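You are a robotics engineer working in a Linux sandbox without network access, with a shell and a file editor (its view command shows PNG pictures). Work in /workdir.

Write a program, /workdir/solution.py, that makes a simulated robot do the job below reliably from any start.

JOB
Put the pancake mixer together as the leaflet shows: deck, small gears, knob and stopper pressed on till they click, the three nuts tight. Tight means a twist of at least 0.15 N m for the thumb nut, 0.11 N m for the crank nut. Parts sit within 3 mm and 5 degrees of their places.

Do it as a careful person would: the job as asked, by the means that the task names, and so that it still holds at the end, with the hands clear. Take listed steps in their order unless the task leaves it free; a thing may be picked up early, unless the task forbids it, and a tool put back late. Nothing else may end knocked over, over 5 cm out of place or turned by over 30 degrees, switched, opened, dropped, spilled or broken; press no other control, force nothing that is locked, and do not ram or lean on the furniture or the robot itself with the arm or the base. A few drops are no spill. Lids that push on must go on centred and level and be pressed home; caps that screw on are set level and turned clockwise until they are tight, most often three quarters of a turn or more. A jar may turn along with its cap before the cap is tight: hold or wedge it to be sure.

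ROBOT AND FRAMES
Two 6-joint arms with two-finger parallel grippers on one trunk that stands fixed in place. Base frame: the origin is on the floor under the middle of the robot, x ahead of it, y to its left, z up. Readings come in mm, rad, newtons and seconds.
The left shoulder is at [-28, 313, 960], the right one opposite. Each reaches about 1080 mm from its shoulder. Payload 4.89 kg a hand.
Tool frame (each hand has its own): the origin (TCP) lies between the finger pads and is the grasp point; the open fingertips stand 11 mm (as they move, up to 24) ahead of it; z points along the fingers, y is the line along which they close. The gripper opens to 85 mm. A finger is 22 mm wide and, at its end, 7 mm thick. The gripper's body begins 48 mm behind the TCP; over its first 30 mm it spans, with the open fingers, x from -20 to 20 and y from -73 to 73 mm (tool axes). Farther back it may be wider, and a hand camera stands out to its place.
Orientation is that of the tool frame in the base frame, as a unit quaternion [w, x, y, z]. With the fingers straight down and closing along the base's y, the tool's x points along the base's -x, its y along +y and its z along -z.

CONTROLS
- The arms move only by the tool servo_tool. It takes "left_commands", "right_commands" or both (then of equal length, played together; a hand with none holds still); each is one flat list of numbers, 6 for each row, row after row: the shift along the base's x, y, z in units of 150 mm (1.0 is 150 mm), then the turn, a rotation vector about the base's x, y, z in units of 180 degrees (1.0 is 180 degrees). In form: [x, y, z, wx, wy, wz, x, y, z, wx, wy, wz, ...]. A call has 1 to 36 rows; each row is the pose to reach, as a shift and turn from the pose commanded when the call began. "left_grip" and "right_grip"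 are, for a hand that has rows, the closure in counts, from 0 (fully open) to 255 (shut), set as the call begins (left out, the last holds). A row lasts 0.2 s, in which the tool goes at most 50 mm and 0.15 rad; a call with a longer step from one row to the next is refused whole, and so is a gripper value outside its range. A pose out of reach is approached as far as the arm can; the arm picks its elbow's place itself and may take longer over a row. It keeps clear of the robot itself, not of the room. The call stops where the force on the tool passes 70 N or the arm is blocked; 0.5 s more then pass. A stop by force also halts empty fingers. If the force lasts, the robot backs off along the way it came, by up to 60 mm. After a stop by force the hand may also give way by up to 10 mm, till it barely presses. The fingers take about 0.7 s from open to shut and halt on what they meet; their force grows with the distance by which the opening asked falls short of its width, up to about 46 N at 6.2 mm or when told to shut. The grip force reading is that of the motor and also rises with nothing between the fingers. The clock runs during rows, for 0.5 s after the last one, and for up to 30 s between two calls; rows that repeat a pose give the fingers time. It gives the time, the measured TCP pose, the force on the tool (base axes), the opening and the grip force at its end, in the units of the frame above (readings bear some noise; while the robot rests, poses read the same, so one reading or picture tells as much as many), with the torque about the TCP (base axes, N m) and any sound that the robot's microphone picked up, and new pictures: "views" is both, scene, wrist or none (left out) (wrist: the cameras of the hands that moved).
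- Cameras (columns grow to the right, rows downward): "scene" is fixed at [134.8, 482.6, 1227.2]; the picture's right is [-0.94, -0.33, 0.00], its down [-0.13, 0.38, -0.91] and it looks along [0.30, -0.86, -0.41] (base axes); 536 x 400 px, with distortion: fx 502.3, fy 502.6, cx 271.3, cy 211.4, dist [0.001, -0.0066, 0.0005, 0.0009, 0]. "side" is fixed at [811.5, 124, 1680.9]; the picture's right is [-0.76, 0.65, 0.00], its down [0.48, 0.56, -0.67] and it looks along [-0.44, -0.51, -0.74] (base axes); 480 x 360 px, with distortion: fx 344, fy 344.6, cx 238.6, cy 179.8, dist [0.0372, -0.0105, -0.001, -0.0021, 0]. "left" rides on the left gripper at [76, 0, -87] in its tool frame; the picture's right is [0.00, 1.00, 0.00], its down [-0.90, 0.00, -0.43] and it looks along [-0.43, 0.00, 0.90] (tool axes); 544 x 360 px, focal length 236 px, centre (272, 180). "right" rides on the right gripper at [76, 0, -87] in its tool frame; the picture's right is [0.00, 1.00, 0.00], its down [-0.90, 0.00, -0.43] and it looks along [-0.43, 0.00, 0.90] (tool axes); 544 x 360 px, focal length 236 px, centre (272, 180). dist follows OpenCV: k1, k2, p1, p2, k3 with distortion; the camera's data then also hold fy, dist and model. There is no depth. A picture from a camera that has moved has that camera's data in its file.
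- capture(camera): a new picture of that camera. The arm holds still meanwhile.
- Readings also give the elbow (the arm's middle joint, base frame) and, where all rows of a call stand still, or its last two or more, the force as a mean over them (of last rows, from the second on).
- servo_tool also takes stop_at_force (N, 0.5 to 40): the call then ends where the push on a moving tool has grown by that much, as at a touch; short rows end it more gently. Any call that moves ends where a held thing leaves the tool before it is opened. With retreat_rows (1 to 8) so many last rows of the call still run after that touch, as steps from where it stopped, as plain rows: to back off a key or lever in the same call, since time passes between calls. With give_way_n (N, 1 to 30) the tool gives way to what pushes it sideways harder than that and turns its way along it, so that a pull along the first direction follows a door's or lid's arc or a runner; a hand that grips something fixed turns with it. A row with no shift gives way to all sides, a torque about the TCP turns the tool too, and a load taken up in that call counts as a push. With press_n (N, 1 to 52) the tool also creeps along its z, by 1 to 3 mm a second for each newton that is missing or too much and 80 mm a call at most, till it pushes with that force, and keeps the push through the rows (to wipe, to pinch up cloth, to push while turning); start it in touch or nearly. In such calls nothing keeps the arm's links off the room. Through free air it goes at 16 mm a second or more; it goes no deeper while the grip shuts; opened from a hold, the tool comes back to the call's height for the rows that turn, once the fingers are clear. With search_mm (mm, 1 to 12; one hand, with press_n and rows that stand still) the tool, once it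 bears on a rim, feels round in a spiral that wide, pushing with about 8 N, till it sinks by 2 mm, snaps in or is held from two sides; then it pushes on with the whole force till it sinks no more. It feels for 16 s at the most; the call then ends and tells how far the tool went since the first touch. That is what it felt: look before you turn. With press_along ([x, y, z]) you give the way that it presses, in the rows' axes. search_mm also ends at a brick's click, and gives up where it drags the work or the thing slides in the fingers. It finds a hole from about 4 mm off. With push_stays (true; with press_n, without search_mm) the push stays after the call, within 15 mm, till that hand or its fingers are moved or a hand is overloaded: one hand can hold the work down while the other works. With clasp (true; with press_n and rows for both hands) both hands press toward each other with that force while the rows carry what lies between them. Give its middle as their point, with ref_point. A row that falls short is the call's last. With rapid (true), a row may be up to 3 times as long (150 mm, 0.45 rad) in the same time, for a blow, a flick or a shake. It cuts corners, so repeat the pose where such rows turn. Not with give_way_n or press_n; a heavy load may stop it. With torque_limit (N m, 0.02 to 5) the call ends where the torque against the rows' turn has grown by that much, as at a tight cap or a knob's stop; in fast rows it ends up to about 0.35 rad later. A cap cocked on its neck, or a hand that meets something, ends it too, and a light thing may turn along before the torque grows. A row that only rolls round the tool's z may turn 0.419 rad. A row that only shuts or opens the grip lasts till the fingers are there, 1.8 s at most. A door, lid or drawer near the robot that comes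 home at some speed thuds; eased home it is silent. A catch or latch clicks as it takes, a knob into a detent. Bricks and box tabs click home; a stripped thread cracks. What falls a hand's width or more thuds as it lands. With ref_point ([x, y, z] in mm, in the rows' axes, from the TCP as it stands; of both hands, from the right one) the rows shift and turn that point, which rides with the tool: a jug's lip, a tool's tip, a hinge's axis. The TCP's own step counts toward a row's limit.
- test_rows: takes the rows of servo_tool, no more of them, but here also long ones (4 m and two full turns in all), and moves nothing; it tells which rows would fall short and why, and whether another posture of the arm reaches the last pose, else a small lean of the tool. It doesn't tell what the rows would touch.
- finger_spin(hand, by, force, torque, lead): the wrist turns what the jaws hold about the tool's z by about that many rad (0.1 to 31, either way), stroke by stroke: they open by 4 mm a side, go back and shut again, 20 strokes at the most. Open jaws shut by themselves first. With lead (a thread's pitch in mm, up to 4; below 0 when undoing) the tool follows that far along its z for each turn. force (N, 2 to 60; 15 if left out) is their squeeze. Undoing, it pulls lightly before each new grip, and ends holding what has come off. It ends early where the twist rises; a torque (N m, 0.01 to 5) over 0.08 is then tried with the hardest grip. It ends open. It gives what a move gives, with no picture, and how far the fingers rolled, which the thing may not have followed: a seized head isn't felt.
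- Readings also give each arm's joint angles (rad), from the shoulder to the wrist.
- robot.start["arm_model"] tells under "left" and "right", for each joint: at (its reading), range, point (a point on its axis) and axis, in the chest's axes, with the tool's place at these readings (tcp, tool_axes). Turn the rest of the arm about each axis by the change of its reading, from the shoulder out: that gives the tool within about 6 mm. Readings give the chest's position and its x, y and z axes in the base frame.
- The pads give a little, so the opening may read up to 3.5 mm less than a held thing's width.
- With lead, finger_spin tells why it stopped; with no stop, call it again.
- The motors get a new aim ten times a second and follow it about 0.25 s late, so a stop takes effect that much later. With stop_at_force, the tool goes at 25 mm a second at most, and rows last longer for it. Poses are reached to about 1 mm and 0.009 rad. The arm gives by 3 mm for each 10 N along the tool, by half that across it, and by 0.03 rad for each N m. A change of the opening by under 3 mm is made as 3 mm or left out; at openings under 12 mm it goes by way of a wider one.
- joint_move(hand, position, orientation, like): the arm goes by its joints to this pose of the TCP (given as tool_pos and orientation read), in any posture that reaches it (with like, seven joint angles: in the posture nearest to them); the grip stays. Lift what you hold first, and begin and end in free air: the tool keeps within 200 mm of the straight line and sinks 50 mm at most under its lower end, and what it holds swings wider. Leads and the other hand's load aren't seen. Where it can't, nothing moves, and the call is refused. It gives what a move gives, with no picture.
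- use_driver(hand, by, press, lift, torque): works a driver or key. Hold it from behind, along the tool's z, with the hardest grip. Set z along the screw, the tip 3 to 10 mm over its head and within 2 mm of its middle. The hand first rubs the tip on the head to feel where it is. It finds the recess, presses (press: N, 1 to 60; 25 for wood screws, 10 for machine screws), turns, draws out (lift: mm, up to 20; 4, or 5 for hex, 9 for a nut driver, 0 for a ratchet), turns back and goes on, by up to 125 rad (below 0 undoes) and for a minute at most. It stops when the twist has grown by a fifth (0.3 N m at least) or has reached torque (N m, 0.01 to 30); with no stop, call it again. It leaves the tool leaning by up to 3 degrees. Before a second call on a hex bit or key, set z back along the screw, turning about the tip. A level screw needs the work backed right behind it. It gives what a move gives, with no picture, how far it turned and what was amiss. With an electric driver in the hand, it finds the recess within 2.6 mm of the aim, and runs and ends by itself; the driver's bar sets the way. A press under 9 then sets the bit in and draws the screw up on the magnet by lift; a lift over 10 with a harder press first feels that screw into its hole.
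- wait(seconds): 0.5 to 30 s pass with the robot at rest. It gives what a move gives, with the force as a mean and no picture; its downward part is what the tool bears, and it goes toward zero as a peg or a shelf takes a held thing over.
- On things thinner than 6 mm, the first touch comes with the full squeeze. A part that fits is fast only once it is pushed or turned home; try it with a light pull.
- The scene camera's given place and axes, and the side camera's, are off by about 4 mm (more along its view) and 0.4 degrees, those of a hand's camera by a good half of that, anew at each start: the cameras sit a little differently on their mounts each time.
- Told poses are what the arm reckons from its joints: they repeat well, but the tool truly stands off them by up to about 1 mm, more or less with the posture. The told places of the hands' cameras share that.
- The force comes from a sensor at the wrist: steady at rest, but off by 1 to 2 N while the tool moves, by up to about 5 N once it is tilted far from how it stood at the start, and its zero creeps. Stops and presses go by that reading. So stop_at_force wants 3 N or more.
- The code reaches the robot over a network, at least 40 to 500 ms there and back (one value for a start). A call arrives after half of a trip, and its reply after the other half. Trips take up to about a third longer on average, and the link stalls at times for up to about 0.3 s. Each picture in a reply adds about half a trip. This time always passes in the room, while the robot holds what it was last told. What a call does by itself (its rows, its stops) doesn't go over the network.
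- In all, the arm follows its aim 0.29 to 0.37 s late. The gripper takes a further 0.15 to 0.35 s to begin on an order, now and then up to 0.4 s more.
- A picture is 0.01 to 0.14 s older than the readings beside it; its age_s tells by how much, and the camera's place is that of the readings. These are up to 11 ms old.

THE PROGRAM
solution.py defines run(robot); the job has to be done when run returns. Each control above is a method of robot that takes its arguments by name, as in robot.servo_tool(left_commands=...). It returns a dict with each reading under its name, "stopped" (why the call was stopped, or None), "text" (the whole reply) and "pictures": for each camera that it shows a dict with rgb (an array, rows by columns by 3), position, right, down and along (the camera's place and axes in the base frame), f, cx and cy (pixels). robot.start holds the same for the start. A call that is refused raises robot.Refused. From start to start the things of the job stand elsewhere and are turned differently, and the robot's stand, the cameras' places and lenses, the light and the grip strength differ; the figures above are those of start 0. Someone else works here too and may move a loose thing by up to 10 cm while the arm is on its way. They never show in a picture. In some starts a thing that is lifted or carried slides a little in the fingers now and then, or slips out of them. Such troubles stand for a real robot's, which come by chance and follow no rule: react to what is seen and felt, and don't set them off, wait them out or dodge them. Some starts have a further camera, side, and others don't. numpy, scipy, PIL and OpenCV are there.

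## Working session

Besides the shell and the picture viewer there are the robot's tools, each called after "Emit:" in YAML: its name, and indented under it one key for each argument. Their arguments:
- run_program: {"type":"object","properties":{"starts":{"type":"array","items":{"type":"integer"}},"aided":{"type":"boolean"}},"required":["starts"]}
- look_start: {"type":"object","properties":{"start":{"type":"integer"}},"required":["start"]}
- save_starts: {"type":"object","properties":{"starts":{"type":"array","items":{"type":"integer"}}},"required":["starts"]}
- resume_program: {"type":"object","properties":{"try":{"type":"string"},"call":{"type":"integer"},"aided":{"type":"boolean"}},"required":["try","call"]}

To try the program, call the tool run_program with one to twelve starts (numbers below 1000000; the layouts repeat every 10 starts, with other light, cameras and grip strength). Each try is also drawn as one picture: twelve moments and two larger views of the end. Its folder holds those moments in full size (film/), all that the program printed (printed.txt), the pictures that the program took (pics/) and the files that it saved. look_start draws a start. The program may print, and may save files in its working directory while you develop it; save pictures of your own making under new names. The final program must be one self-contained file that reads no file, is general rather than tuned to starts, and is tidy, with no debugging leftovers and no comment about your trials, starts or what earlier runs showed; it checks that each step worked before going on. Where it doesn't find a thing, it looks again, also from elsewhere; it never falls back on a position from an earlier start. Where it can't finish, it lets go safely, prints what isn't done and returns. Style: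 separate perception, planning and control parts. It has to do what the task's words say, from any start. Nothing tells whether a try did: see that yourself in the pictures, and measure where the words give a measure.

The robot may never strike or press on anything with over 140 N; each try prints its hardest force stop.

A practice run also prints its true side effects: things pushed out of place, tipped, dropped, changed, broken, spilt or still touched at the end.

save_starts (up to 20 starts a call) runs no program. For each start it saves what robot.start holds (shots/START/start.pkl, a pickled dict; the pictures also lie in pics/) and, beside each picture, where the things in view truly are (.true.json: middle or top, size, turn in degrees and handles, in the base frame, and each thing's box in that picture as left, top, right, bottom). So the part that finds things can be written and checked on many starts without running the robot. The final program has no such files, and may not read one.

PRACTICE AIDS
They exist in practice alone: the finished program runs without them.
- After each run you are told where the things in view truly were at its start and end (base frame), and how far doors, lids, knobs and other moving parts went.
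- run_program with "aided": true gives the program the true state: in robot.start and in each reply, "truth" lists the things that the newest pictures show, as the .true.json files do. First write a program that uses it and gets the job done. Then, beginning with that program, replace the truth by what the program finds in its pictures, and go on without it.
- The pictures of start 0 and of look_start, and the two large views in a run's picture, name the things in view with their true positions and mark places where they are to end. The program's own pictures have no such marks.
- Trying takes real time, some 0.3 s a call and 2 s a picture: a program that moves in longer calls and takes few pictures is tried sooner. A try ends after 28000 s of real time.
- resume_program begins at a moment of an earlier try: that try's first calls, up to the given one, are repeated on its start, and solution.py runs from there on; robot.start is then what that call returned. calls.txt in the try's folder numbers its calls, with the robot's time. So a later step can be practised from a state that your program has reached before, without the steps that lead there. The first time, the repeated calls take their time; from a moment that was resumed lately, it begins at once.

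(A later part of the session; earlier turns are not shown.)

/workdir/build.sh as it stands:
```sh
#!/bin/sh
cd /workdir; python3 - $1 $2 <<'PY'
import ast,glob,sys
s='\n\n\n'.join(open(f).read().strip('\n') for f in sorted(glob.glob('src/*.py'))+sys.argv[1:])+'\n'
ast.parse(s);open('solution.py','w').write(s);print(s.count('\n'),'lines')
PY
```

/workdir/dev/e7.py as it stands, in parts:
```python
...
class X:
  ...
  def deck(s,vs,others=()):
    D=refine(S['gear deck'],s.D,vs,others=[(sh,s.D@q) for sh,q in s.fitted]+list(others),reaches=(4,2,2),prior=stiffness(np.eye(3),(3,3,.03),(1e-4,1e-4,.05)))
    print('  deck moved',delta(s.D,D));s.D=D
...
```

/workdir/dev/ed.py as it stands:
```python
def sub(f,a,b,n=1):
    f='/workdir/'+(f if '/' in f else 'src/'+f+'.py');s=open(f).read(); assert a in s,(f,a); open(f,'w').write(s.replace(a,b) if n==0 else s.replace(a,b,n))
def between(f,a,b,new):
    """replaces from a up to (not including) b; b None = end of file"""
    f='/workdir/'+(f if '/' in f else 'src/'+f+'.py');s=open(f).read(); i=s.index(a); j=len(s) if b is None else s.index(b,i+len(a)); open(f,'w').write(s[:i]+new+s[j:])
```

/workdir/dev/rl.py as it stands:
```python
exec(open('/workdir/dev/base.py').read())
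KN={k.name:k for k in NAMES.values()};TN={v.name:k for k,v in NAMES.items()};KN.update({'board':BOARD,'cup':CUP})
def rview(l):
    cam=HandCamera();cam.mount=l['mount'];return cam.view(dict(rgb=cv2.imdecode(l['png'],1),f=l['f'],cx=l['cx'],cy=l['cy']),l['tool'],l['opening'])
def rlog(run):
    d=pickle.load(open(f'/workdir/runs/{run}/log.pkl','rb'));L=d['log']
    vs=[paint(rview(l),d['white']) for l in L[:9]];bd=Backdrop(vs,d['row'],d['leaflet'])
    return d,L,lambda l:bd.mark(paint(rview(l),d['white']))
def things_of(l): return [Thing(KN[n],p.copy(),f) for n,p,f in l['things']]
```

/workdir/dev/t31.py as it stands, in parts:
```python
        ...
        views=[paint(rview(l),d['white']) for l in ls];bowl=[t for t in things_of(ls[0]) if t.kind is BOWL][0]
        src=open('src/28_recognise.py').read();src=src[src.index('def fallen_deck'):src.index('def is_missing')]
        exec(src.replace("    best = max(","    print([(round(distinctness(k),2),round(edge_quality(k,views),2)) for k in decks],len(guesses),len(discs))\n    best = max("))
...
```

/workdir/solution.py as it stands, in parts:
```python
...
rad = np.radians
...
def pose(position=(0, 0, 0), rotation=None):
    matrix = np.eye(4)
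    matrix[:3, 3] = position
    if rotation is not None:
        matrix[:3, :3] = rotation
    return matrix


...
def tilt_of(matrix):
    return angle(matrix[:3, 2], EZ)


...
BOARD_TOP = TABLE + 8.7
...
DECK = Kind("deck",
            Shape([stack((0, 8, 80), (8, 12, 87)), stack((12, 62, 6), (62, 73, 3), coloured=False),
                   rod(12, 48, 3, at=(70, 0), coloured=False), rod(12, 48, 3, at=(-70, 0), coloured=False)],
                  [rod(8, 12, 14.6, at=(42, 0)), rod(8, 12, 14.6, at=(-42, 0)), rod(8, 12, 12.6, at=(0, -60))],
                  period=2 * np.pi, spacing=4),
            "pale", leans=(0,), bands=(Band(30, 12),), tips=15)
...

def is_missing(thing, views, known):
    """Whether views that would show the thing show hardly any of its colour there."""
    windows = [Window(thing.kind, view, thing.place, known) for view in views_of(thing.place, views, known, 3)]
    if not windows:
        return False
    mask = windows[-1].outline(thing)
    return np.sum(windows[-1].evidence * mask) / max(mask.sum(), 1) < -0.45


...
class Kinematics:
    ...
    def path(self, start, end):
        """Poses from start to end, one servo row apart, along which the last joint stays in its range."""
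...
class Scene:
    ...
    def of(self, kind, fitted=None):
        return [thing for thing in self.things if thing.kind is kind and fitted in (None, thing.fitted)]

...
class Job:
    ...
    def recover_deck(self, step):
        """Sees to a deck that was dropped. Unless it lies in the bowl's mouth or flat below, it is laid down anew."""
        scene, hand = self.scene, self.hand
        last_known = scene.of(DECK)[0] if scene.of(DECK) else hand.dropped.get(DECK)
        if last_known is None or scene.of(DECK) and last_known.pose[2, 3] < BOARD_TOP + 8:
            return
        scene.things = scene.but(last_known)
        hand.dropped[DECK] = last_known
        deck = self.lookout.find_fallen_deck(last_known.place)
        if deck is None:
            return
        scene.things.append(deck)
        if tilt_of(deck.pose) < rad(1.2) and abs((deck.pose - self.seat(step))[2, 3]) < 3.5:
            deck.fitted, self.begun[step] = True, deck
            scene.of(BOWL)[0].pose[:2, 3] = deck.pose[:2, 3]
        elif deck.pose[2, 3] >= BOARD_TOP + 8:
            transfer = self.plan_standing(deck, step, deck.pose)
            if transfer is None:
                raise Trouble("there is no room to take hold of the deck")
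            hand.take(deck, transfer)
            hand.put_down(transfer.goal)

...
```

Emit:
run_program:
  starts: [122,127,128,129]
  aided: true

```text
start 122: the program ran to its end; ended at 402 s after 140 calls; force stops 0; side effects: none; picture: runs/030_start122/film.png
truly, at the start (base frame, mm): mixer bowl middle [528.0, -470.0, 792.0], turned -166.0 degrees; wire beater middle [672.0, -833.0, 756.0], turned -89.0 degrees; wire beater middle [551.0, -955.0, 756.0], turned -5.0 degrees; large gear wheel middle [363.0, -284.0, 769.0], turned 55.0 degrees; gear cover middle [402.0, -732.0, 767.0], turned -86.0 degrees; crank arm middle [442.0, -920.0, 758.0], turned 2.0 degrees; gear deck middle [560.0, -136.0, 785.0], turned -93.0 degrees; small gear middle [447.0, -262.0, 755.0], turned -92.0 degrees; small gear middle [382.0, -83.0, 751.0], turned -96.0 degrees; thumb nut middle [605.0, -737.0, 757.0], turned -92.0 degrees; thumb nut middle [472.0, -736.0, 757.0], turned 62.0 degrees; crank nut middle [545.0, -718.0, 757.0], turned 41.0 degrees; crank knob middle [503.0, -639.0, 764.0], turned -57.0 degrees; filler stopper middle [512.0, -262.0, 760.0], turned -4.0 degrees; plastic board middle [483.0, -767.0, 762.0], turned -86.0 degrees; plastic board middle [512.0, -155.0, 744.0], turned -96.0 degrees
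truly, at the end (base frame, mm): mixer bowl middle [528.0, -469.0, 792.0], turned -166.0 degrees; wire beater middle [672.0, -833.0, 756.0], turned -89.0 degrees; wire beater middle [551.0, -955.0, 756.0], turned -5.0 degrees; large gear wheel middle [340.0, -310.0, 765.0], turned 68.0 degrees; gear cover middle [402.0, -732.0, 767.0], turned -86.0 degrees; crank arm middle [442.0, -920.0, 758.0], turned 2.0 degrees; gear deck middle [528.0, -469.0, 874.0], turned -124.0 degrees; small gear middle [447.0, -262.0, 755.0], turned -92.0 degrees; small gear middle [382.0, -83.0, 751.0], turned -96.0 degrees; thumb nut middle [605.0, -737.0, 757.0], turned -92.0 degrees; thumb nut middle [472.0, -736.0, 757.0], turned 62.0 degrees; crank nut middle [545.0, -718.0, 757.0], turned 41.0 degrees; crank knob middle [503.0, -639.0, 764.0], turned -57.0 degrees; filler stopper middle [512.0, -262.0, 760.0], turned -4.0 degrees; leaflet middle [803.0, -498.0, 873.0], turned -96.0 degrees; plastic board middle [483.0, -767.0, 762.0], turned -86.0 degrees
| true +0.6 +0.2 -0.1 tilt 0 yaw -93 merits [132.8]
[ 177 #62] take deck band 0 pitch 0 off 0 depth 15.0 open 26 goal [ 528.  -469.7  837.5] tilt 0
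[ 191 #67]     take {} [ 560.  -136.2  788.3] roll 0.07 F [-0.3  0.4  0.1] tq 0.010 op 11.6  
[ 192 #68] DROP PLAN 122 {'deck': [(-200, -60), (0, 0)]}
[ 197 #70] FORCED DROP deck (-200, -60) from [ 471.3 -269.1  896.7]
[ 199 #71]     bring {} [ 472.2 -269.3  936.6] roll 0.40 F [ 0.2  0.  -0.2] tq -0.020 op 24.8  heard: thud
[ 204 #74]     bring {} [ 472.3 -269.3  967.1] roll 0.40 F [ 0.  -0.1  0.1] tq -0.010 op 0.0  
Trying again: forced drop.
[ 230 #85] fallen deck deck [ 466.7 -290.8  792.2] tilt 12.6 yaw -127.6 | true +0.3 -0.2 +0.8 tilt 13 yaw -128
[ 267 #91]   assembly True 3 moved [0.2, -0.1] 3.0 q 0.52  true -0.1 -0.2 -0.5 tilt 0 yaw -166
[ 267 #91] ADVANCE deck (resume call 92)
[ 283 #97] inspect True deck [ 466.8 -290.7  792.1] tilt 12.8 yaw -127.7 | true +0.2 -0.3 +0.9 tilt 13 yaw -128 merits [86.7]
[ 283 #97] take deck band 0 pitch 0 off 0 depth 15.0 open 26 goal [ 528.2 -469.8  837.5] tilt 0
[ 297 #102]     take {} [ 466.8 -291.6  794.3] roll 0.27 F [-0.8  0.  -0.3] tq -0.030 op 11.6  
[ 304 #105] FORCED DROP deck (0, 0) from [ 528.4 -469.2  896.8]
[ 310 #109]     bring {} [ 528.4 -469.3  965.4] roll -0.07 F [ 0.4 -0.4 -0.2] tq -0.020 op 0.0  
Trying again: forced drop.
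[ 336 #120] fallen deck deck [ 528.3 -469.5  875.4] tilt 0.1 yaw -124.0 | true +0.7 -0.5 +0.6 tilt 0 yaw -124
[ 368 #126] on seat True deck [ 528.5 -469.4  875.2] tilt 0.2 yaw -123.9 | true +0.5 -0.6 +0.8 tilt 0 yaw -124 q 0.64 in deck [0. 0. 0.] 0.0
[ 368 #126] CHECK deck False
[ 368 #126] ADVANCE deck (resume call 127)
[ 372 #127]     push {} [ 528.9 -469.8  960.5] roll -0.00 F [ 0.1 -0.3 -0.1] tq -0.010 op 0.0  
[ 376 #128]     push {'stop_at_force': 5.0} [ 528.4 -469.6  935.4] roll -0.00 F [ 0.  -0.5  0.8] tq 0.000 op 0.0 stopped in row 13 (right hand): the fo 
[ 378 #129]     press {'press_n': 25} [ 529.  -469.6  934.7] roll -0.00 F [-2.   0.2 23.6] tq 0.000 op 0.0  
[ 380 #130]     press {'press_n': 38} [ 528.4 -469.3  933.7] roll -0.00 F [-7.5  1.7 38.9] tq 0.000 op 0.0  heard: snap
[ 400 #138] on seat True deck [ 528.1 -469.2  874.1] tilt 0.1 yaw -123.8 | true -0.1 +0.2 -0.1 tilt 0 yaw -124 q 0.65 in deck [0. 0. 0.] 0.0
[ 400 #138] CHECK deck True
The deck is in place.
Giving up: practice ends here. Not done: stopper, beater, beater, small gear, small gear, large gear, cover, thumb nut, thumb nut, crank arm, crank nut, knob.

start 127: the program ran to its end; ended at 444 s after 232 calls; force stops 0; side effects: none; picture: runs/030_start127/film.png
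truly, at the start (base frame, mm): mixer bowl middle [412.0, -462.0, 792.0], turned 132.0 degrees; wire beater middle [482.0, -644.0, 802.0], turned 128.0 degrees; wire beater middle [565.0, -703.0, 802.0], turned 91.0 degrees; large gear wheel middle [315.0, -261.0, 774.0], turned -102.0 degrees; gear cover middle [375.0, -731.0, 767.0], turned -86.0 degrees; crank arm middle [477.0, -815.0, 763.0], turned -86.0 degrees; gear deck middle [499.0, -80.0, 785.0], turned 31.0 degrees; small gear middle [309.0, -192.0, 751.0], turned 0.0 degrees; small gear middle [421.0, -274.0, 755.0], turned 72.0 degrees; thumb nut middle [555.0, -799.0, 757.0], turned -133.0 degrees; thumb nut middle [436.0, -892.0, 757.0], turned -51.0 degrees; crank nut middle [338.0, -912.0, 754.0], turned -8.0 degrees; crank knob middle [462.0, -715.0, 764.0], turned 102.0 degrees; filler stopper middle [526.0, -270.0, 760.0], turned 162.0 degrees; plastic board middle [444.0, -166.0, 744.0], turned -93.0 degrees; plastic board middle [456.0, -766.0, 762.0], turned -86.0 degrees
truly, at the end (base frame, mm): mixer bowl middle [412.0, -462.0, 792.0], turned 132.0 degrees; wire beater middle [482.0, -644.0, 802.0], turned 128.0 degrees; wire beater middle [565.0, -703.0, 802.0], turned 91.0 degrees; large gear wheel middle [288.0, -262.0, 765.0], turned -107.0 degrees; gear cover middle [375.0, -731.0, 767.0], turned -86.0 degrees; crank arm middle [477.0, -815.0, 763.0], turned -86.0 degrees; gear deck middle [412.0, -462.0, 874.0], turned -120.0 degrees; small gear middle [296.0, -207.0, 746.0], turned 4.0 degrees; small gear middle [403.0, -273.0, 755.0], turned 61.0 degrees; thumb nut middle [555.0, -799.0, 757.0], turned -133.0 degrees; thumb nut middle [436.0, -892.0, 757.0], turned -51.0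 degrees; crank nut middle [338.0, -912.0, 754.0], turned -8.0 degrees; crank knob middle [462.0, -715.0, 764.0], turned 102.0 degrees; filler stopper middle [526.0, -270.0, 760.0], turned 162.0 degrees; leaflet middle [732.0, -493.0, 873.0], turned -81.0 degrees; plastic board middle [444.0, -166.0, 744.0], turned -93.0 degrees
+0.3 -0.4 tilt 0 yaw -63
[ 203 #137] take deck band 0 pitch 0 off 0 depth 14.0 open 26 goal [ 456.4 -102.5  751.7] tilt 0
[ 238 #142]     take {} [ 402.  -432.5  885.2] roll -0.12 F [ 0.2 -0.8  0. ] tq 0.020 op 11.6  
[ 252 #149]     put_down {'stop_at_force': 5.0} [ 457.  -102.1  789.3] roll -0.12 F [-1.  -0.5  1.8] tq -0.010 op 11.6 stopped in row 10 (right hand): the fo 
[ 276 #159]   assembly True 3 moved [0.1, -0.0] 3.0 q 0.45  true -0.2 +0.5 -0.5 tilt 0 yaw 132
[ 276 #159] ADVANCE deck (resume call 160)
[ 291 #165] inspect True deck [ 456.4 -102.2  785.2] tilt 0.0 yaw -15.0 | true -0.4 +0.2 -0.2 tilt 0 yaw -15 merits [124.5]
[ 291 #167] take deck band 0 pitch 0 off 0 depth 15.0 open 26 goal [ 412.2 -462.5  837.5] tilt 0
[ 304 #172]     take {} [ 456.8 -102.   787.7] roll -0.11 F [-0.4 -0.2 -0.4] tq 0.010 op 11.6  
[ 310 #175] FORCED DROP deck (-215, -30) from [ 381.7 -246.9  897. ]
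[ 315 #179]     bring {} [ 381.7 -248.1  966.2] roll 0.64 F [ 0.2 -0.2  0.4] tq 0.000 op 0.0  
Trying again: forced drop.
[ 337 #190] fallen deck deck [ 346.8 -246.8  792.2] tilt 5.3 yaw -77.7 | true +0.2 -0.2 -0.2 tilt 5 yaw -78
[ 373 #196]   assembly False 3 moved [0.0, 0.0] 0.0 q 0.39  true -0.2 +0.5 -0.5 tilt 0 yaw 132
[ 373 #196]   assembly True 3 moved [0.0, -0.1] 30.0 q 0.39  true -0.2 +0.5 -0.5 tilt 0 yaw 132
[ 373 #196] ADVANCE deck (resume call 197)
[ 389 #203] inspect True deck [ 346.4 -246.8  792.3] tilt 5.1 yaw -77.6 | true +0.6 -0.2 -0.3 tilt 5 yaw -78 merits [82.9]
[ 389 #205] take deck band 0 pitch 0 off 0 depth 15.0 open 26 goal [ 412.2 -462.5  837.5] tilt 0
[ 401 #210]     take {} [ 346.5 -246.8  794.6] roll -0.29 F [ 0.   0.2 -0.1] tq -0.010 op 11.6  
[ 416 #218]     lower_into {'stop_at_force': 5.0} [ 412.  -461.8  878.3] roll -0.25 F [ 0.1 -0.5 -0.2] tq -0.020 op 11.6 stopped in row 12 (right hand): the fo 
[ 416 #218]       at [0.5 0.6 1.8]
[ 418 #219]     press {'press_n': 15} [ 412.3 -461.9  878.3] roll -0.25 F [ 1.3 -0.8  4.4] tq 0.010 op 11.6  
[ 420 #220]     press {'press_n': 30} [ 411.8 -462.2  877. ] roll -0.25 F [-5.7  0.7 26.6] tq -0.050 op 11.6  heard: snap
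[ 420 #221]   lowered [ 0.6 -0.   0.5]
[ 442 #230] on seat True deck [ 412.3 -462.3  874.4] tilt 0.2 yaw -119.7 | true -0.3 +0.3 -0.4 tilt 0 yaw -120 q 0.54 in deck [0. 0. 0.] -0.0
[ 442 #230] CHECK deck True
The deck is in place.
Giving up: practice ends here. Not done: stopper, beater, beater, small gear, small gear, large gear, cover, thumb nut, thumb nut, crank arm, crank nut, knob.

start 128: the program ran to its end; ended at 386 s after 155 calls; force stops 0; side effects: none; picture: runs/030_start128/film.png
truly, at the start (base frame, mm): mixer bowl middle [484.0, -484.0, 792.0], turned 97.0 degrees; wire beater middle [599.0, -692.0, 802.0], turned -97.0 degrees; wire beater middle [489.0, -844.0, 802.0], turned -86.0 degrees; large gear wheel middle [424.0, -290.0, 774.0], turned 160.0 degrees; gear cover middle [425.0, -733.0, 767.0], turned -97.0 degrees; crank arm middle [511.0, -913.0, 763.0], turned 167.0 degrees; gear deck middle [532.0, -111.0, 785.0], turned -159.0 degrees; small gear middle [496.0, -280.0, 755.0], turned 100.0 degrees; small gear middle [335.0, -142.0, 746.0], turned 38.0 degrees; thumb nut middle [512.0, -771.0, 757.0], turned 26.0 degrees; thumb nut middle [594.0, -895.0, 757.0], turned -169.0 degrees; crank nut middle [366.0, -891.0, 757.0], turned -163.0 degrees; crank knob middle [544.0, -822.0, 764.0], turned 25.0 degrees; filler stopper middle [593.0, -342.0, 756.0], turned -177.0 degrees; plastic board middle [483.0, -191.0, 744.0], turned -93.0 degrees; leaflet middle [800.0, -448.0, 873.0], turned -86.0 degrees
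truly, at the end (base frame, mm): mixer bowl middle [484.0, -484.0, 792.0], turned 97.0 degrees; wire beater middle [599.0, -692.0, 802.0], turned -97.0 degrees; wire beater middle [489.0, -844.0, 802.0], turned -86.0 degrees; large gear wheel middle [407.0, -254.0, 774.0], turned 126.0 degrees; gear cover middle [425.0, -733.0, 767.0], turned -97.0 degrees; crank arm middle [511.0, -913.0, 763.0], turned 167.0 degrees; gear deck middle [484.0, -484.0, 874.0], turned 69.0 degrees; small gear middle [496.0, -263.0, 755.0], turned 99.0 degrees; small gear middle [335.0, -142.0, 746.0], turned 38.0 degrees; thumb nut middle [512.0, -771.0, 757.0], turned 26.0 degrees; thumb nut middle [594.0, -895.0, 757.0], turned -169.0 degrees; crank nut middle [366.0, -891.0, 757.0], turned -163.0 degrees; crank knob middle [544.0, -822.0, 764.0], turned 25.0 degrees; filler stopper middle [593.0, -342.0, 756.0], turned -176.0 degrees; leaflet middle [800.0, -448.0, 873.0], turned -86.0 degrees; plastic board middle [498.0, -781.0, 762.0], turned -97.0 degrees
 [ 0.2  0.1 -0.2] tq 0.010 op 11.6  
[ 169 #68] DROP PLAN 128 {'deck': [(-65, -10), (3, 2)]}
[ 176 #70] FORCED DROP deck (-65, -10) from [ 478.6 -416.9  896.6]
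[ 180 #74]     bring {} [ 478.5 -416.5  966.1] roll 0.57 F [-0.1 -0.9 -0.2] tq 0.010 op 0.0  
Trying again: forced drop.
[ 203 #85] fallen deck deck [ 477.8 -326.   828.8] tilt 40.3 yaw 122.8 | true +1.2 -1.0 -0.8 tilt 40 yaw 123
[ 203 #86] take deck band 0 pitch 0 off 0 depth 7.0 open 26 goal [ 512.7 -126.8  751.7] tilt 0
[ 235 #91]     take {} [ 477.1 -319.9  837.2] roll -0.12 F [-0.4 -0.8  1.3] tq 0.050 op 12.0  
[ 248 #98]     put_down {'stop_at_force': 5.0} [ 511.2 -127.2  797.5] roll 0.06 F [-0.4 -0.1  0.2] tq 0.020 op 12.0 stopped in row 8 (right hand): the for 
[ 267 #107]   assembly False 3 moved [0.0, 0.0] 0.0 q 0.40  true +0.5 -1.4 -0.5 tilt 0 yaw 97
[ 267 #107]   assembly True 3 moved [0.0, 0.0] 30.1 q 0.40  true +0.5 -1.5 -0.5 tilt 0 yaw 97
[ 267 #107] ADVANCE deck (resume call 108)
[ 282 #113] inspect True deck [ 512.1 -126.6  785.3] tilt 0.0 yaw 105.0 | true +0.9 -0.4 -0.3 tilt 0 yaw 105 merits [122.6]
[ 282 #113] take deck band 0 pitch 0 off 0 depth 15.0 open 26 goal [ 483.5 -482.5  837.5] tilt 0
[ 293 #118]     take {} [ 512.  -126.5  787.7] roll 0.06 F [ 0.3 -0.2  0.6] tq 0.000 op 12.0  
[ 300 #121] FORCED DROP deck (3, 2) from [ 485.4 -485.7  896.9]
[ 306 #125]     bring {} [ 484.5 -485.5  965.8] roll -0.11 F [ 0.1  0.1 -0.7] tq -0.010 op 0.0  
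Trying again: forced drop.
[ 328 #136] fallen deck deck [ 482.9 -482.8  876.4] tilt 0.2 yaw 69.1 | true +0.1 -1.2 -0.4 tilt 0 yaw 69
[ 358 #142] on seat True deck [ 483.2 -483.1  876.5] tilt 0.3 yaw 69.1 | true -0.2 -0.9 -0.5 tilt 0 yaw 69 q 0.60 in deck [0. 0. 0.] -0.0
[ 358 #142] CHECK deck False
[ 358 #142] ADVANCE deck (resume call 143)
[ 361 #143]     push {} [ 482.6 -483.4  961.6] roll -0.00 F [-0.2 -0.9 -0.6] tq 0.010 op 0.0  
[ 364 #144]     push {'stop_at_force': 5.0} [ 483.5 -483.2  936. ] roll 0.00 F [ 0.4 -0.1  1.2] tq 0.000 op 0.0 stopped in row 13 (right hand): the fo 
[ 366 #145]     press {'press_n': 25} [ 483.7 -483.1  934.6] roll 0.00 F [-5.3  1.  25.5] tq 0.000 op 0.0  heard: snap
[ 384 #153] on seat True deck [ 483.5 -483.1  875.4] tilt 0.3 yaw 69.1 | true +0.5 -0.9 -1.4 tilt 0 yaw 69 q 0.59 in deck [0. 0. 0.] -0.0
[ 384 #153] CHECK deck True
The deck is in place.
Giving up: practice ends here. Not done: stopper, beater, beater, small gear, small gear, large gear, cover, thumb nut, thumb nut, crank arm, crank nut, knob.

start 129: the program ran to its end; ended at 512 s after 241 calls; force stops 0; side effects: none; picture: runs/030_start129/film.png
truly, at the start (base frame, mm): mixer bowl middle [726.0, -105.0, 792.0], turned -31.0 degrees; wire beater middle [948.0, -408.0, 802.0], turned -79.0 degrees; wire beater middle [995.0, -173.0, 793.0], turned 85.0 degrees; large gear wheel middle [704.0, 119.0, 769.0], turned 154.0 degrees; gear cover middle [813.0, -320.0, 767.0], turned 108.0 degrees; crank arm middle [1076.0, -327.0, 763.0], turned 124.0 degrees; gear deck middle [484.0, 211.0, 785.0], turned -149.0 degrees; small gear middle [348.0, 84.0, 751.0], turned -114.0 degrees; small gear middle [601.0, 16.0, 755.0], turned -124.0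 degrees; thumb nut middle [937.0, -482.0, 757.0], turned -117.0 degrees; thumb nut middle [969.0, -287.0, 757.0], turned -14.0 degrees; crank nut middle [1017.0, -393.0, 757.0], turned -40.0 degrees; crank knob middle [901.0, -441.0, 764.0], turned 19.0 degrees; filler stopper middle [496.0, 16.0, 760.0], turned -166.0 degrees; plastic board middle [523.0, 98.0, 744.0], turned -45.0 degrees; leaflet middle [894.0, 136.0, 873.0], turned -46.0 degrees
truly, at the end (base frame, mm): mixer bowl middle [726.0, -106.0, 792.0], turned -31.0 degrees; wire beater middle [948.0, -408.0, 802.0], turned -79.0 degrees; wire beater middle [995.0, -173.0, 793.0], turned 85.0 degrees; large gear wheel middle [704.0, 119.0, 769.0], turned 154.0 degrees; gear cover middle [813.0, -320.0, 767.0], turned 108.0 degrees; crank arm middle [1076.0, -327.0, 763.0], turned 124.0 degrees; gear deck middle [726.0, -106.0, 874.0], turned 132.0 degrees; small gear middle [349.0, 84.0, 751.0], turned -115.0 degrees; small gear middle [348.0, 179.0, 746.0], turned -99.0 degrees; thumb nut middle [937.0, -482.0, 757.0], turned -117.0 degrees; thumb nut middle [969.0, -287.0, 757.0], turned -14.0 degrees; crank nut middle [1017.0, -393.0, 757.0], turned -40.0 degrees; crank knob middle [901.0, -441.0, 764.0], turned 19.0 degrees; filler stopper middle [489.0, 13.0, 760.0], turned -168.0 degrees; leaflet middle [894.0, 136.0, 873.0], turned -46.0 degrees; plastic board middle [926.0, -305.0, 762.0], turned -45.0 degrees
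.10 F [ 0.1 -1.   0.1] tq 0.070 op 11.6  
[ 316 #161]     put_down {'stop_at_force': 5.0} [514.6 182.6 788.2] roll -0.04 F [ 0.6 -0.2  0.7] tq -0.010 op 11.6 stopped in row 10 (right hand): the fo 
[ 337 #170]   assembly False 3 moved [0.0, 0.0] 0.0 q 0.35  true +0.3 -0.7 -0.5 tilt 0 yaw -31
[ 337 #170]   assembly True 3 moved [-0.1, -0.4] -15.1 q 0.35  true +0.4 -0.4 -0.5 tilt 0 yaw -31
[ 337 #170] ADVANCE deck (resume call 171)
[ 353 #176] inspect True deck [514.8 182.9 785.2] tilt 0.0 yaw 179.8 | true +0.2 +0.1 -0.2 tilt 0 yaw 180 merits [119.7]
[ 353 #177] take deck band 0 pitch 0 off 0 depth 15.0 open 26 goal [ 725.6 -105.6  837.5] tilt 0
[ 366 #182]     take {} [514.7 183.4 787.5] roll -0.03 F [0.  0.9 0.3] tq -0.010 op 11.6  
[ 372 #185] FORCED DROP deck (-200, 0) from [584.1  36.2 897.3]
[ 378 #189]     bring {} [583.4  36.2 966.2] roll 0.26 F [ 0.8 -0.2 -0.3] tq -0.030 op 0.0  
Trying again: forced drop.
[ 401 #200] fallen deck deck [580.5  33.5 792.2] tilt 5.6 yaw 148.6 | true +0.5 -0.5 +0.8 tilt 6 yaw 149
[ 434 #206]   assembly False 3 moved [0.0, 0.0] 0.0 q 0.30  true +0.4 -0.4 -0.5 tilt 0 yaw -31
[ 434 #206]   assembly True 3 moved [-0.2, 0.1] -47.9 q 0.33  true +0.6 -0.5 -0.5 tilt 0 yaw -31
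[ 434 #206] ADVANCE deck (resume call 207)
[ 450 #212] inspect True deck [580.6  33.6 792.4] tilt 5.7 yaw 148.5 | true +0.4 -0.6 +0.6 tilt 6 yaw 149 merits [103.8]
[ 450 #213] take deck band 0 pitch 0 off 0 depth 15.0 open 26 goal [ 725.4 -105.5  837.5] tilt 0
[ 465 #218]     take {} [581.3  34.2 794.9] roll 0.01 F [0.  0.4 0.3] tq 0.000 op 12.1  
[ 482 #226]     lower_into {'stop_at_force': 5.0} [ 725.8 -105.2  877.9] roll 0.05 F [ 0.5  0.8 -0.1] tq -0.010 op 12.1 stopped in row 12 (right hand): the fo 
[ 482 #226]       at [0.1 0.3 1.2]
[ 483 #227]     press {'press_n': 15} [ 726.3 -105.1  877.8] roll 0.05 F [-1.5 -0.1 13.4] tq -0.020 op 12.1  
[ 485 #228]     press {'press_n': 30} [ 726.5 -105.   877.6] roll 0.05 F [-3.9 -1.2 28.8] tq -0.010 op 12.1  
[ 487 #229]     press {'press_n': 45} [ 726.5 -105.2  873.9] roll 0.05 F [-6.9 -2.8 42.9] tq -0.030 op 12.1  heard: snap
[ 488 #230]   lowered [ 1.1  0.3 -2.8]
[ 511 #239] on seat True deck [ 725.7 -105.3  874. ] tilt 0.1 yaw 132.2 | true +0.3 -0.7 +0.0 tilt 0 yaw 132 q 0.59 in deck [ 0. -0.  0.] 0.0
[ 511 #239] CHECK deck True
The deck is in place.
Giving up: practice ends here. Not done: stopper, beater, beater, small gear, small gear, large gear, cover, thumb nut, thumb nut, crank arm, crank nut, knob.
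```

```bash
cd /workdir && python3 - <<'E'
import sys; sys.path.insert(0,'dev')
from ed import *
sub('70_job','if last_known is None or scene.of(DECK) and last_known.pose[2, 3] < BOARD_TOP + 8:','if last_known is None or scene.of(DECK) and lies_flat(last_known):')
sub('70_job','elif deck.pose[2, 3] >= BOARD_TOP + 8:','elif not lies_flat(deck):')
sub('28_recognise','def is_missing(','''def lies_flat(deck):
    """Whether the deck lies about level on a board or on the table."""
    return tilt_of(deck.pose) < rad(9) and deck.pose[2, 3] < BOARD_TOP + 20


def is_missing(''')
E
./build.sh && cp solution.py keep/solution_031.py && rm -rf keep/src_031 && cp -r src keep/src_031 && awk 'length>120' solution.py | wc -l
cat > dev/drop_plan.py <<'E'
STOP=99;MAXFAIL=4
PLANS={127:{'bowl':(412,-462),'stopper':[(20,30)],'large gear':[(0,0)],'cover':[(0,0)],'thumb nut':[(-30,10)],'crank arm':[(0,0)],'knob':[(0,0)]},
128:{'bowl':(484,-484),'small gear':[(-10,45)],'large gear':[(10,45)],'cover':[(10,35)],'crank arm':[(0,25)],'crank nut':[(35,0)]}}
E
./build.sh dev/trace.py dev/drop.py
```

```text
2561 lines
0
2720 lines
```

Emit:
run_program:
  starts: [127,128]
  aided: true

```text
start 127: the program ran to its end; ended at 1313 s after 617 calls; force stops 0; side effects: none; picture: runs/031_start127/film.png
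truly, at the start (base frame, mm): mixer bowl middle [412.0, -462.0, 792.0], turned 132.0 degrees; wire beater middle [482.0, -644.0, 802.0], turned 128.0 degrees; wire beater middle [565.0, -703.0, 802.0], turned 91.0 degrees; large gear wheel middle [315.0, -261.0, 774.0], turned -102.0 degrees; gear cover middle [375.0, -731.0, 767.0], turned -86.0 degrees; crank arm middle [477.0, -815.0, 763.0], turned -86.0 degrees; gear deck middle [499.0, -80.0, 785.0], turned 31.0 degrees; small gear middle [309.0, -192.0, 751.0], turned 0.0 degrees; small gear middle [421.0, -274.0, 755.0], turned 72.0 degrees; thumb nut middle [555.0, -799.0, 757.0], turned -133.0 degrees; thumb nut middle [436.0, -892.0, 757.0], turned -51.0 degrees; crank nut middle [338.0, -912.0, 754.0], turned -8.0 degrees; crank knob middle [462.0, -715.0, 764.0], turned 102.0 degrees; filler stopper middle [526.0, -270.0, 760.0], turned 162.0 degrees; plastic board middle [444.0, -166.0, 744.0], turned -93.0 degrees; plastic board middle [456.0, -766.0, 762.0], turned -86.0 degrees
truly, at the end (base frame, mm): mixer bowl middle [412.0, -464.0, 792.0], turned 131.0 degrees; wire beater middle [430.0, -501.0, 815.0], turned 139.0 degrees; wire beater middle [394.0, -426.0, 815.0], turned 102.0 degrees; large gear wheel middle [412.0, -464.0, 875.0], turned -128.0 degrees; gear cover middle [412.0, -463.0, 868.0], turned -64.0 degrees; crank arm middle [477.0, -815.0, 763.0], turned -86.0 degrees; gear deck middle [412.0, -464.0, 874.0], turned -64.0 degrees; small gear middle [394.0, -426.0, 864.0], turned -64.0 degrees; small gear middle [430.0, -501.0, 864.0], turned -19.0 degrees; thumb nut middle [420.0, -490.0, 883.0], turned -171.0 degrees; thumb nut middle [443.0, -527.0, 883.0], turned -54.0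 degrees; crank nut middle [338.0, -912.0, 754.0], turned -8.0 degrees; crank knob middle [462.0, -715.0, 764.0], turned 102.0 degrees; filler stopper middle [358.0, -490.0, 855.0], turned -160.0 degrees; plastic board middle [456.0, -766.0, 762.0], turned -86.0 degrees; leaflet middle [732.0, -493.0, 873.0], turned -81.0 degrees
 -5.   3.4] tq 0.000 op 24.0  
[ 975 #450]     stroke {'torque_limit': 0.12} [ 442.4 -526.4  905.5] roll 2.80 F [-0.7 -0.9  5.4] tq -0.020 op 24.0  
[ 984 #454]     regrip {} [ 442.4 -526.5  904.1] roll -2.80 F [ 0.1 -0.2 -0.4] tq -0.050 op 24.0  
[ 988 #455]     stroke {'torque_limit': 0.12} [ 442.9 -527.2  903.4] roll 0.34 F [ 1.3 -3.2  1.1] tq 0.010 op 24.0  
[ 992 #456]     stroke {'torque_limit': 0.12} [ 442.4 -526.3  903.1] roll 2.80 F [-0.1 -1.4  2.6] tq 0.000 op 24.0  
[1000 #460]     regrip {} [ 442.9 -526.7  903.7] roll -2.80 F [ 0.7 -0.2 -0.6] tq -0.030 op 23.6  
[1005 #461]     stroke {'torque_limit': 0.12} [ 442.8 -526.7  903.3] roll 0.34 F [-1.6 -0.4  4.3] tq 0.000 op 23.6  
[1007 #462]     stroke {'torque_limit': 0.12} [ 443.  -526.7  903. ] roll 1.39 F [-0.7 -0.8  0.3] tq -0.160 op 23.2 stopped in row 9 (right hand): the tor 
[1014 #466]     regrip {} [ 443.1 -526.9  903.2] roll -2.78 F [-0.7 -0.8 -0.3] tq -0.020 op 24.0  
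[1015 #467]     tighten {'press_n': 12} [ 443.1 -526.9  903.2] roll -2.69 F [-4.   1.2 14.3] tq 0.180 op 24.0  
[1016 #468]     tighten {'press_n': 12} [ 443.  -526.9  903.2] roll -2.62 F [-3.7  0.3 12.1] tq 0.220 op 24.0  
[1033 #477]   assembly True 3 moved [0.6, -0.6] -0.5 q 0.53  true -0.2 -0.9 +0.0 tilt 0 yaw -64
[1033 #477] on seat True thumb nut [ 442.6 -526.7  883. ] tilt 1.3 yaw 11.2 | true +0.4 -0.3 +0.0 tilt 0 yaw -54 q 0.67 in deck [70.3 -0.8 37.5] 75.0
[1033 #477] CHECK thumb nut True
The thumb nut is in place.
[1033 #477] on seat False thumb nut [ 381.3 -400.3  883.2] tilt 0.0 yaw -3.8 | true +38.7 -89.7 -0.2 tilt 0 yaw -171 q 0.05 in deck [-70.   -0.   37.7] 60.0
[1033 #477] ADVANCE thumb nut (resume call 478)
Trying again: no thumb nut was found.
[1131 #525]   assembly True 3 moved [-0.1, -0.7] -0.5 q 0.50  true -0.1 -0.2 +0.0 tilt 0 yaw -64
[1131 #525] on seat False thumb nut [ 381.8 -400.7  883.2] tilt 0.0 yaw -4.3 | true +38.2 -89.3 -0.2 tilt 0 yaw -171 q 0.06 in deck [-70.   -0.   37.7] 60.0
[1131 #525] ADVANCE thumb nut (resume call 526)
Trying again: no thumb nut was found.
[1229 #573]   assembly True 3 moved [0.1, -0.1] -0.0 q 0.53  true -0.2 -0.1 +0.0 tilt 0 yaw -64
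[1229 #573] on seat False thumb nut [ 381.9 -400.8  883.2] tilt 0.0 yaw -4.3 | true +38.1 -89.2 -0.2 tilt 0 yaw -171 q 0.05 in deck [-70.    0.   37.7] 60.0
[1229 #573] ADVANCE thumb nut (resume call 574)
Trying again: no thumb nut was found.
Giving up: the thumb nut could not be fitted. Not done: thumb nut, crank arm, crank nut, knob.

start 128: the program ran to its end; ended at 1108 s after 454 calls; force stops 0; side effects: none; picture: runs/031_start128/film.png
truly, at the start (base frame, mm): mixer bowl middle [484.0, -484.0, 792.0], turned 97.0 degrees; wire beater middle [599.0, -692.0, 802.0], turned -97.0 degrees; wire beater middle [489.0, -844.0, 802.0], turned -86.0 degrees; large gear wheel middle [424.0, -290.0, 774.0], turned 160.0 degrees; gear cover middle [425.0, -733.0, 767.0], turned -97.0 degrees; crank arm middle [511.0, -913.0, 763.0], turned 167.0 degrees; gear deck middle [532.0, -111.0, 785.0], turned -159.0 degrees; small gear middle [496.0, -280.0, 755.0], turned 100.0 degrees; small gear middle [335.0, -142.0, 746.0], turned 38.0 degrees; thumb nut middle [512.0, -771.0, 757.0], turned 26.0 degrees; thumb nut middle [594.0, -895.0, 757.0], turned -169.0 degrees; crank nut middle [366.0, -891.0, 757.0], turned -163.0 degrees; crank knob middle [544.0, -822.0, 764.0], turned 25.0 degrees; filler stopper middle [593.0, -342.0, 756.0], turned -177.0 degrees; plastic board middle [483.0, -191.0, 744.0], turned -93.0 degrees; leaflet middle [800.0, -448.0, 873.0], turned -86.0 degrees
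truly, at the end (base frame, mm): 
0
[1008 #422] ADVANCE cover (resume call 423)
[1022 #428] inspect True cover [ 368.2 -545.   760. ] tilt 179.7 yaw -73.6 | true -0.2 -1.0 -2.0 tilt 180 yaw -74 merits [113.4]
Trying again: there is no room to take hold of the cover.
[1045 #434]   assembly False 3 moved [0.0, 0.0] 0.0 q 0.41  true +0.0 -0.7 -0.0 tilt 0 yaw 120
[1045 #434]   assembly True 3 moved [-0.1, 0.0] -0.1 q 0.40  true +0.1 -0.8 -0.0 tilt 0 yaw 120
[1045 #434] on seat False cover [ 483.9 -482.2  868.2] tilt 0.0 yaw 119.9 | true -115.9 -63.8 -110.2 tilt 180 yaw -74 q 0.10 in deck [ 0.   0.  12.5] -0.0
[1045 #434] ADVANCE cover (resume call 435)
[1060 #440] inspect True cover [ 368.1 -545.2  759.6] tilt 179.7 yaw -73.7 | true -0.1 -0.8 -1.6 tilt 180 yaw -74 merits [116.5]
Trying again: there is no room to take hold of the cover.
[1083 #446]   assembly False 3 moved [0.0, 0.0] 0.0 q 0.39  true +0.1 -0.8 -0.0 tilt 0 yaw 120
[1083 #446]   assembly True 3 moved [0.0, 0.2] 0.1 q 0.37  true +0.1 -0.9 -0.0 tilt 0 yaw 120
[1083 #446] on seat False cover [ 483.9 -482.1  868.2] tilt 0.0 yaw 120.0 | true -115.9 -63.9 -110.2 tilt 180 yaw -74 q 0.11 in deck [ 0.   0.  12.5] -0.0
[1083 #446] ADVANCE cover (resume call 447)
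[1098 #452] inspect True cover [ 368.3 -544.9  759.9] tilt 179.7 yaw -73.7 | true -0.3 -1.1 -1.9 tilt 180 yaw -74 merits [113.1]
Trying again: there is no room to take hold of the cover.
Traceback (most recent call last):
  File "solution.py", line 2536, in do
    self.advance(step)
    ~~~~~~~~~~~~^^^^^^
  File "solution.py", line 2581, in g
    try: r=f(self,*a,**k)
           ~^^^^^^^^^^^^^
  File "solution.py", line 2513, in advance
    transfer = self.plan_shifting(thing, step)
  File "solution.py", line 2395, in plan_shifting
    raise Trouble(f"there is no room to take hold of the {thing.kind.name}")
<run_path>.Trouble: there is no room to take hold of the cover

During handling of the above exception, another exception occurred:

Traceback (most recent call last):
  File "solution.py", line 2625, in g
    try: return f(self,*a,**k)
                ~^^^^^^^^^^^^^
  File "solution.py", line 2539, in do
    self.hand.put_back()
    ~~~~~~~~~~~~~~~~~~^^
  File "solution.py", line 2714, in put_back
    if FAILS[0]>MAXFAIL: FAILS[0]=-99;raise RuntimeError('too many troubles')
                                      ^^^^^^^^^^^^^^^^^^^^^^^^^^^^^^^^^^^^^^^
RuntimeError: too many troubles
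Giving up: too many troubles. Not done: cover, thumb nut, thumb nut, crank arm, crank nut, knob.
```

```bash
cd /workdir; cp keep/solution_031.py solution.py; for s in 127 128; do echo == $s; grep "DROP\|inspect\|Trying\|in place\|\] take\|CHECK" runs/031_start$s/printed.txt | cut -c1-170 | tail -62; done; cat > dev/t32.py <<'E'
exec(open('/workdir/dev/rl.py').read())
d,L,mk=rlog('031_start127')
idx=[i for i,l in enumerate(L) if 478<=l['n']<=490]
ims=[cv2.imdecode(L[i]['png'],1)[:,:,::-1] for i in idx[:4]]
d2,L2,mk=rlog('031_start128')
ims+=[cv2.imdecode(l['png'],1)[:,:,::-1] for l in L2[-2:]]
cv2.imwrite('tmp/a.png',np.vstack([np.hstack(ims[:3]),np.hstack(ims[3:6])]))
E
python3 dev/t32.py
```

```text
== 127
[ 158 #62] inspect True deck [499.  -80.5 785.2] tilt 0.0 yaw 31.3 | true +0.0 +0.5 -0.2 tilt 0 yaw 31 merits [107.6]
[ 158 #64] take deck band 0 pitch 0 off 0 depth 15.0 open 26 goal [ 412.  -462.6  837.5] tilt 0
[ 173 #70] DROP PLAN 127 {'stopper': [(20, 30)], 'large gear': [(0, 0)], 'cover': [(0, 0)], 'thumb nut': [(-30, 10)], 'crank arm': [(0, 0)], 'knob': [(0, 0)]}
[ 215 #89] CHECK deck True
The deck is in place.
[ 231 #95] inspect True stopper [ 526.3 -270.2  760.2] tilt 0.0 yaw -0.2 | true -0.3 +0.2 -0.2 tilt 0 yaw 162 merits [122.3]
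[ 231 #96] take stopper band 0 pitch 0 off 0 depth 5.5 open 30 goal [ 358.8 -489.7  842.5] tilt 0
[ 249 #104] FORCED DROP stopper (20, 30) from [ 394.4 -493.7  935.7]
Trying again: forced drop.
[ 305 #128] inspect True stopper [ 396.8 -498.5  861. ] tilt 0.0 yaw 0.1 | true +0.2 -0.5 +1.0 tilt 0 yaw 144 merits [117.]
[ 305 #130] take stopper band 0 pitch 0 off 0 depth 5.5 open 30 goal [ 358.8 -489.6  842.5] tilt 0
[ 359 #155] CHECK stopper True
The stopper is in place.
[ 374 #161] inspect True beater [ 481.4 -644.   801.7] tilt 0.0 yaw -0.0 | true +0.6 +0.0 +0.3 tilt 0 yaw 128 merits [89.7]
[ 374 #161] take beater band 0 pitch 0 off 0 depth 4.5 open 24 goal [ 431.1 -500.   762.5] tilt 0
[ 447 #200] CHECK beater True
The beater is in place.
[ 462 #206] inspect True beater [ 564.6 -703.6  801.7] tilt 0.0 yaw 0.0 | true +0.4 +0.6 +0.3 tilt 0 yaw 91 merits [98.5]
[ 462 #207] take beater band 0 pitch 0 off 0 depth 4.5 open 24 goal [ 392.8 -425.   762.5] tilt 0
[ 515 #230] CHECK beater True
The beater is in place.
[ 532 #236] inspect True small gear [ 420.  -273.7  754.8] tilt 0.0 yaw 12.1 | true +1.0 -0.3 +0.2 tilt 0 yaw 72 merits [106.7]
[ 532 #236] take small gear band 0 pitch 0 off 0 depth 4.5 open 37 goal [ 429.8 -500.4  858. ] tilt 0
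[ 583 #262] CHECK small gear True
The small gear is in place.
[ 601 #268] inspect True small gear [ 308.9 -192.6  750.3] tilt 35.5 yaw 34.6 | true +0.1 +0.6 +0.7 tilt 36 yaw 0 merits [95.5]
[ 601 #278] take small gear band 1 pitch 30 off 0 depth 4.5 open 37 goal [368.8 -91.2 751.7] tilt 0
[ 649 #298] inspect True small gear [368.4 -91.3 754.9] tilt 0.0 yaw -0.1 | true +0.6 +0.3 +0.1 tilt 0 yaw 0 merits [102.2]
[ 649 #300] take small gear band 0 pitch 0 off 0 depth 4.5 open 37 goal [ 392.6 -425.1  858. ] tilt 0
[ 704 #326] CHECK small gear True
The small gear is in place.
[ 720 #332] inspect True large gear [ 315.3 -261.2  773.7] tilt 0.0 yaw 5.8 | true -0.3 +0.2 +0.3 tilt 0 yaw -102 merits [114.4]
[ 720 #334] take large gear band 0 pitch 0 off 0 depth 8.0 open 36 goal [ 411.3 -462.9  850. ] tilt 0
[ 740 #342] FORCED DROP large gear (0, 0) from [ 411.  -463.5  952.4]
Trying again: forced drop.
[ 758 #352] CHECK large gear True
The large gear is in place.
[ 775 #358] inspect True cover [ 375.2 -731.2  767. ] tilt 0.0 yaw 93.7 | true -0.2 +0.2 +0.0 tilt 0 yaw -86 merits [127.1]
[ 775 #359] take cover band 0 pitch 0 off 0 depth 5.5 open 48 goal [ 411.5 -462.6  850. ] tilt 0
[ 794 #367] FORCED DROP cover (0, 0) from [ 411.1 -462.7  934.8]
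Trying again: forced drop.
[ 817 #377] CHECK cover True
The cover is in place.
[ 832 #383] inspect True thumb nut [ 555.  -799.2  756.7] tilt 0.0 yaw 0.0 | true -0.0 +0.2 +0.3 tilt 0 yaw -133 merits [96.3]
[ 832 #383] take thumb nut band 0 pitch 0 off 0 depth 5.5 open 38 goal [ 442.6 -525.3  875.2] tilt 0
[ 849 #391] FORCED DROP thumb nut (-30, 10) from [ 438.  -493.9  935.4]
Trying again: forced drop.
[ 888 #407] inspect True thumb nut [ 436.4 -892.4  756.7] tilt 0.0 yaw -0.0 | true -0.4 +0.4 +0.3 tilt 0 yaw -51 merits [102.8]
[ 888 #407] take thumb nut band 0 pitch 0 off 0 depth 5.5 open 38 goal [ 442.9 -525.   875.2] tilt 0
[1033 #477] CHECK thumb nut True
The thumb nut is in place.
Trying again: no thumb nut was found.
Trying again: no thumb nut was found.
Trying again: no thumb nut was found.
== 128
[ 159 #62] inspect True deck [ 531.9 -110.8  787.1] tilt 0.3 yaw -159.4 | true +0.1 -0.2 -2.1 tilt 0 yaw -159 merits [110.8]
[ 159 #62] take deck band 0 pitch 0 off 0 depth 15.0 open 26 goal [ 483.4 -482.1  837.5] tilt 0
[ 171 #68] DROP PLAN 128 {'small gear': [(-10, 45)], 'large gear': [(10, 45)], 'cover': [(10, 35)], 'crank arm': [(0, 25)], 'crank nut': [(35, 0)]}
[ 213 #87] CHECK deck True
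The deck is in place.
[ 226 #93] inspect True stopper [ 592.5 -341.3  756.5] tilt 35.8 yaw -0.7 | true +0.5 -0.7 -0.5 tilt 36 yaw -176 merits [104.6]
[ 226 #93] take stopper band 0 pitch 15 off 0 depth 4.5 open 30 goal [ 575.1 -212.3  751.7] tilt 0
[ 272 #113] inspect True stopper [ 575.7 -212.   760.2] tilt 0.0 yaw 0.0 | true +0.3 -1.0 +0.8 tilt 0 yaw -48 merits [120.6]
[ 272 #113] take stopper band 0 pitch 0 off 0 depth 5.5 open 30 goal [ 535.7 -452.8  842.5] tilt 0
[ 320 #137] CHECK stopper True
The stopper is in place.
[ 336 #143] inspect True beater [ 598.6 -691.5  801.7] tilt 0.0 yaw -0.0 | true +0.4 -0.5 +0.3 tilt 0 yaw -97 merits [97.7]
[ 336 #143] take beater band 0 pitch 0 off 0 depth 4.5 open 24 goal [ 462.9 -446.3  762.5] tilt 0
[ 391 #166] CHECK beater True
The beater is in place.
[ 407 #172] inspect True beater [ 488.9 -843.1  801.7] tilt 0.0 yaw -0.0 | true +0.1 -0.9 +0.3 tilt 0 yaw -86 merits [90.]
[ 407 #172] take beater band 0 pitch 0 off 0 depth 4.5 open 24 goal [ 504.6 -519.2  762.5] tilt 0
[ 458 #195] CHECK beater True
The beater is in place.
[ 473 #201] inspect True small gear [ 494.6 -279.1  754.9] tilt 0.0 yaw 9.8 | true +1.4 -0.9 +0.1 tilt 0 yaw 100 merits [102.2]
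[ 473 #201] take small gear band 0 pitch 0 off 0 depth 4.5 open 37 goal [ 462.9 -446.2  858. ] tilt 0
[ 490 #209] FORCED DROP small gear (-10, 45) from [ 429.1 -476.7  935.1]
Trying again: forced drop.
[ 528 #225] inspect True small gear [ 333.3 -141.4  746.1] tilt 0.0 yaw 8.5 | true +1.7 -0.6 -0.1 tilt 180 yaw 38 merits [102.9]
[ 528 #226] take small gear band 0 pitch 0 off 0 depth 4.5 open 37 goal [ 462.7 -446.4  858. ] tilt 0
[ 576 #250] CHECK small gear False
[ 604 #262] CHECK small gear True
The small gear is in place.
[ 650 #277] inspect True small gear [ 427.9 -476.3  855.7] tilt 0.0 yaw 15.4 | true +1.1 -0.7 +0.3 tilt 0 yaw 45 merits [100.5]
[ 650 #278] take small gear band 0 pitch 0 off 0 depth 4.5 open 37 goal [ 504.5 -519.5  858. ] tilt 0
[ 715 #303] CHECK small gear True
The small gear is in place.
[ 729 #309] inspect True large gear [ 423.7 -289.3  773.7] tilt 0.0 yaw 4.6 | true +0.3 -0.7 +0.3 tilt 0 yaw 160 merits [108.8]
[ 729 #309] take large gear band 0 pitch 0 off 0 depth 8.0 open 36 goal [ 483.8 -482.5  850. ] tilt 0
[ 748 #317] FORCED DROP large gear (10, 45) from [ 439.7 -495.8  952.1]
Trying again: forced drop.
[ 806 #341] inspect True large gear [ 438.8 -495.4  874.5] tilt 0.0 yaw -0.7 | true +0.2 -0.6 +0.5 tilt 0 yaw 131 merits [111.4]
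[ 806 #342] take large gear band 0 pitch 0 off 0 depth 8.0 open 36 goal [ 483.8 -482.9  850. ] tilt 0
[ 857 #366] CHECK large gear True
The large gear is in place.
[ 873 #372] inspect True cover [ 425.2 -731.8  769.3] tilt 0.1 yaw 83.5 | true -0.2 -1.2 -2.3 tilt 0 yaw -97 merits [114.4]
[ 873 #372] take cover band 0 pitch 0 off 0 depth 5.5 open 48 goal [ 483.5 -482.4  850. ] tilt 0
[ 891 #380] FORCED DROP cover (10, 35) from [ 448.4 -490.7  934.5]
Trying again: forced drop.
[ 948 #404] inspect True cover [ 368.4 -545.1  759.7] tilt 179.7 yaw -73.7 | true -0.4 -0.9 -1.7 tilt 180 yaw -74 merits [116.2]
Trying again: there is no room to take hold of the cover.
[ 986 #416] inspect True cover [ 368.3 -544.9  759.8] tilt 179.7 yaw -73.7 | true -0.3 -1.1 -1.8 tilt 180 yaw -74 merits [115.]
Trying again: there is no room to take hold of the cover.
[1022 #428] inspect True cover [ 368.2 -545.   760. ] tilt 179.7 yaw -73.6 | true -0.2 -1.0 -2.0 tilt 180 yaw -74 merits [113.4]
Trying again: there is no room to take hold of the cover.
[1060 #440] inspect True cover [ 368.1 -545.2  759.6] tilt 179.7 yaw -73.7 | true -0.1 -0.8 -1.6 tilt 180 yaw -74 merits [116.5]
Trying again: there is no room to take hold of the cover.
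[1098 #452] inspect True cover [ 368.3 -544.9  759.9] tilt 179.7 yaw -73.7 | true -0.3 -1.1 -1.9 tilt 180 yaw -74 merits [113.1]
Trying again: there is no room to take hold of the cover.
```

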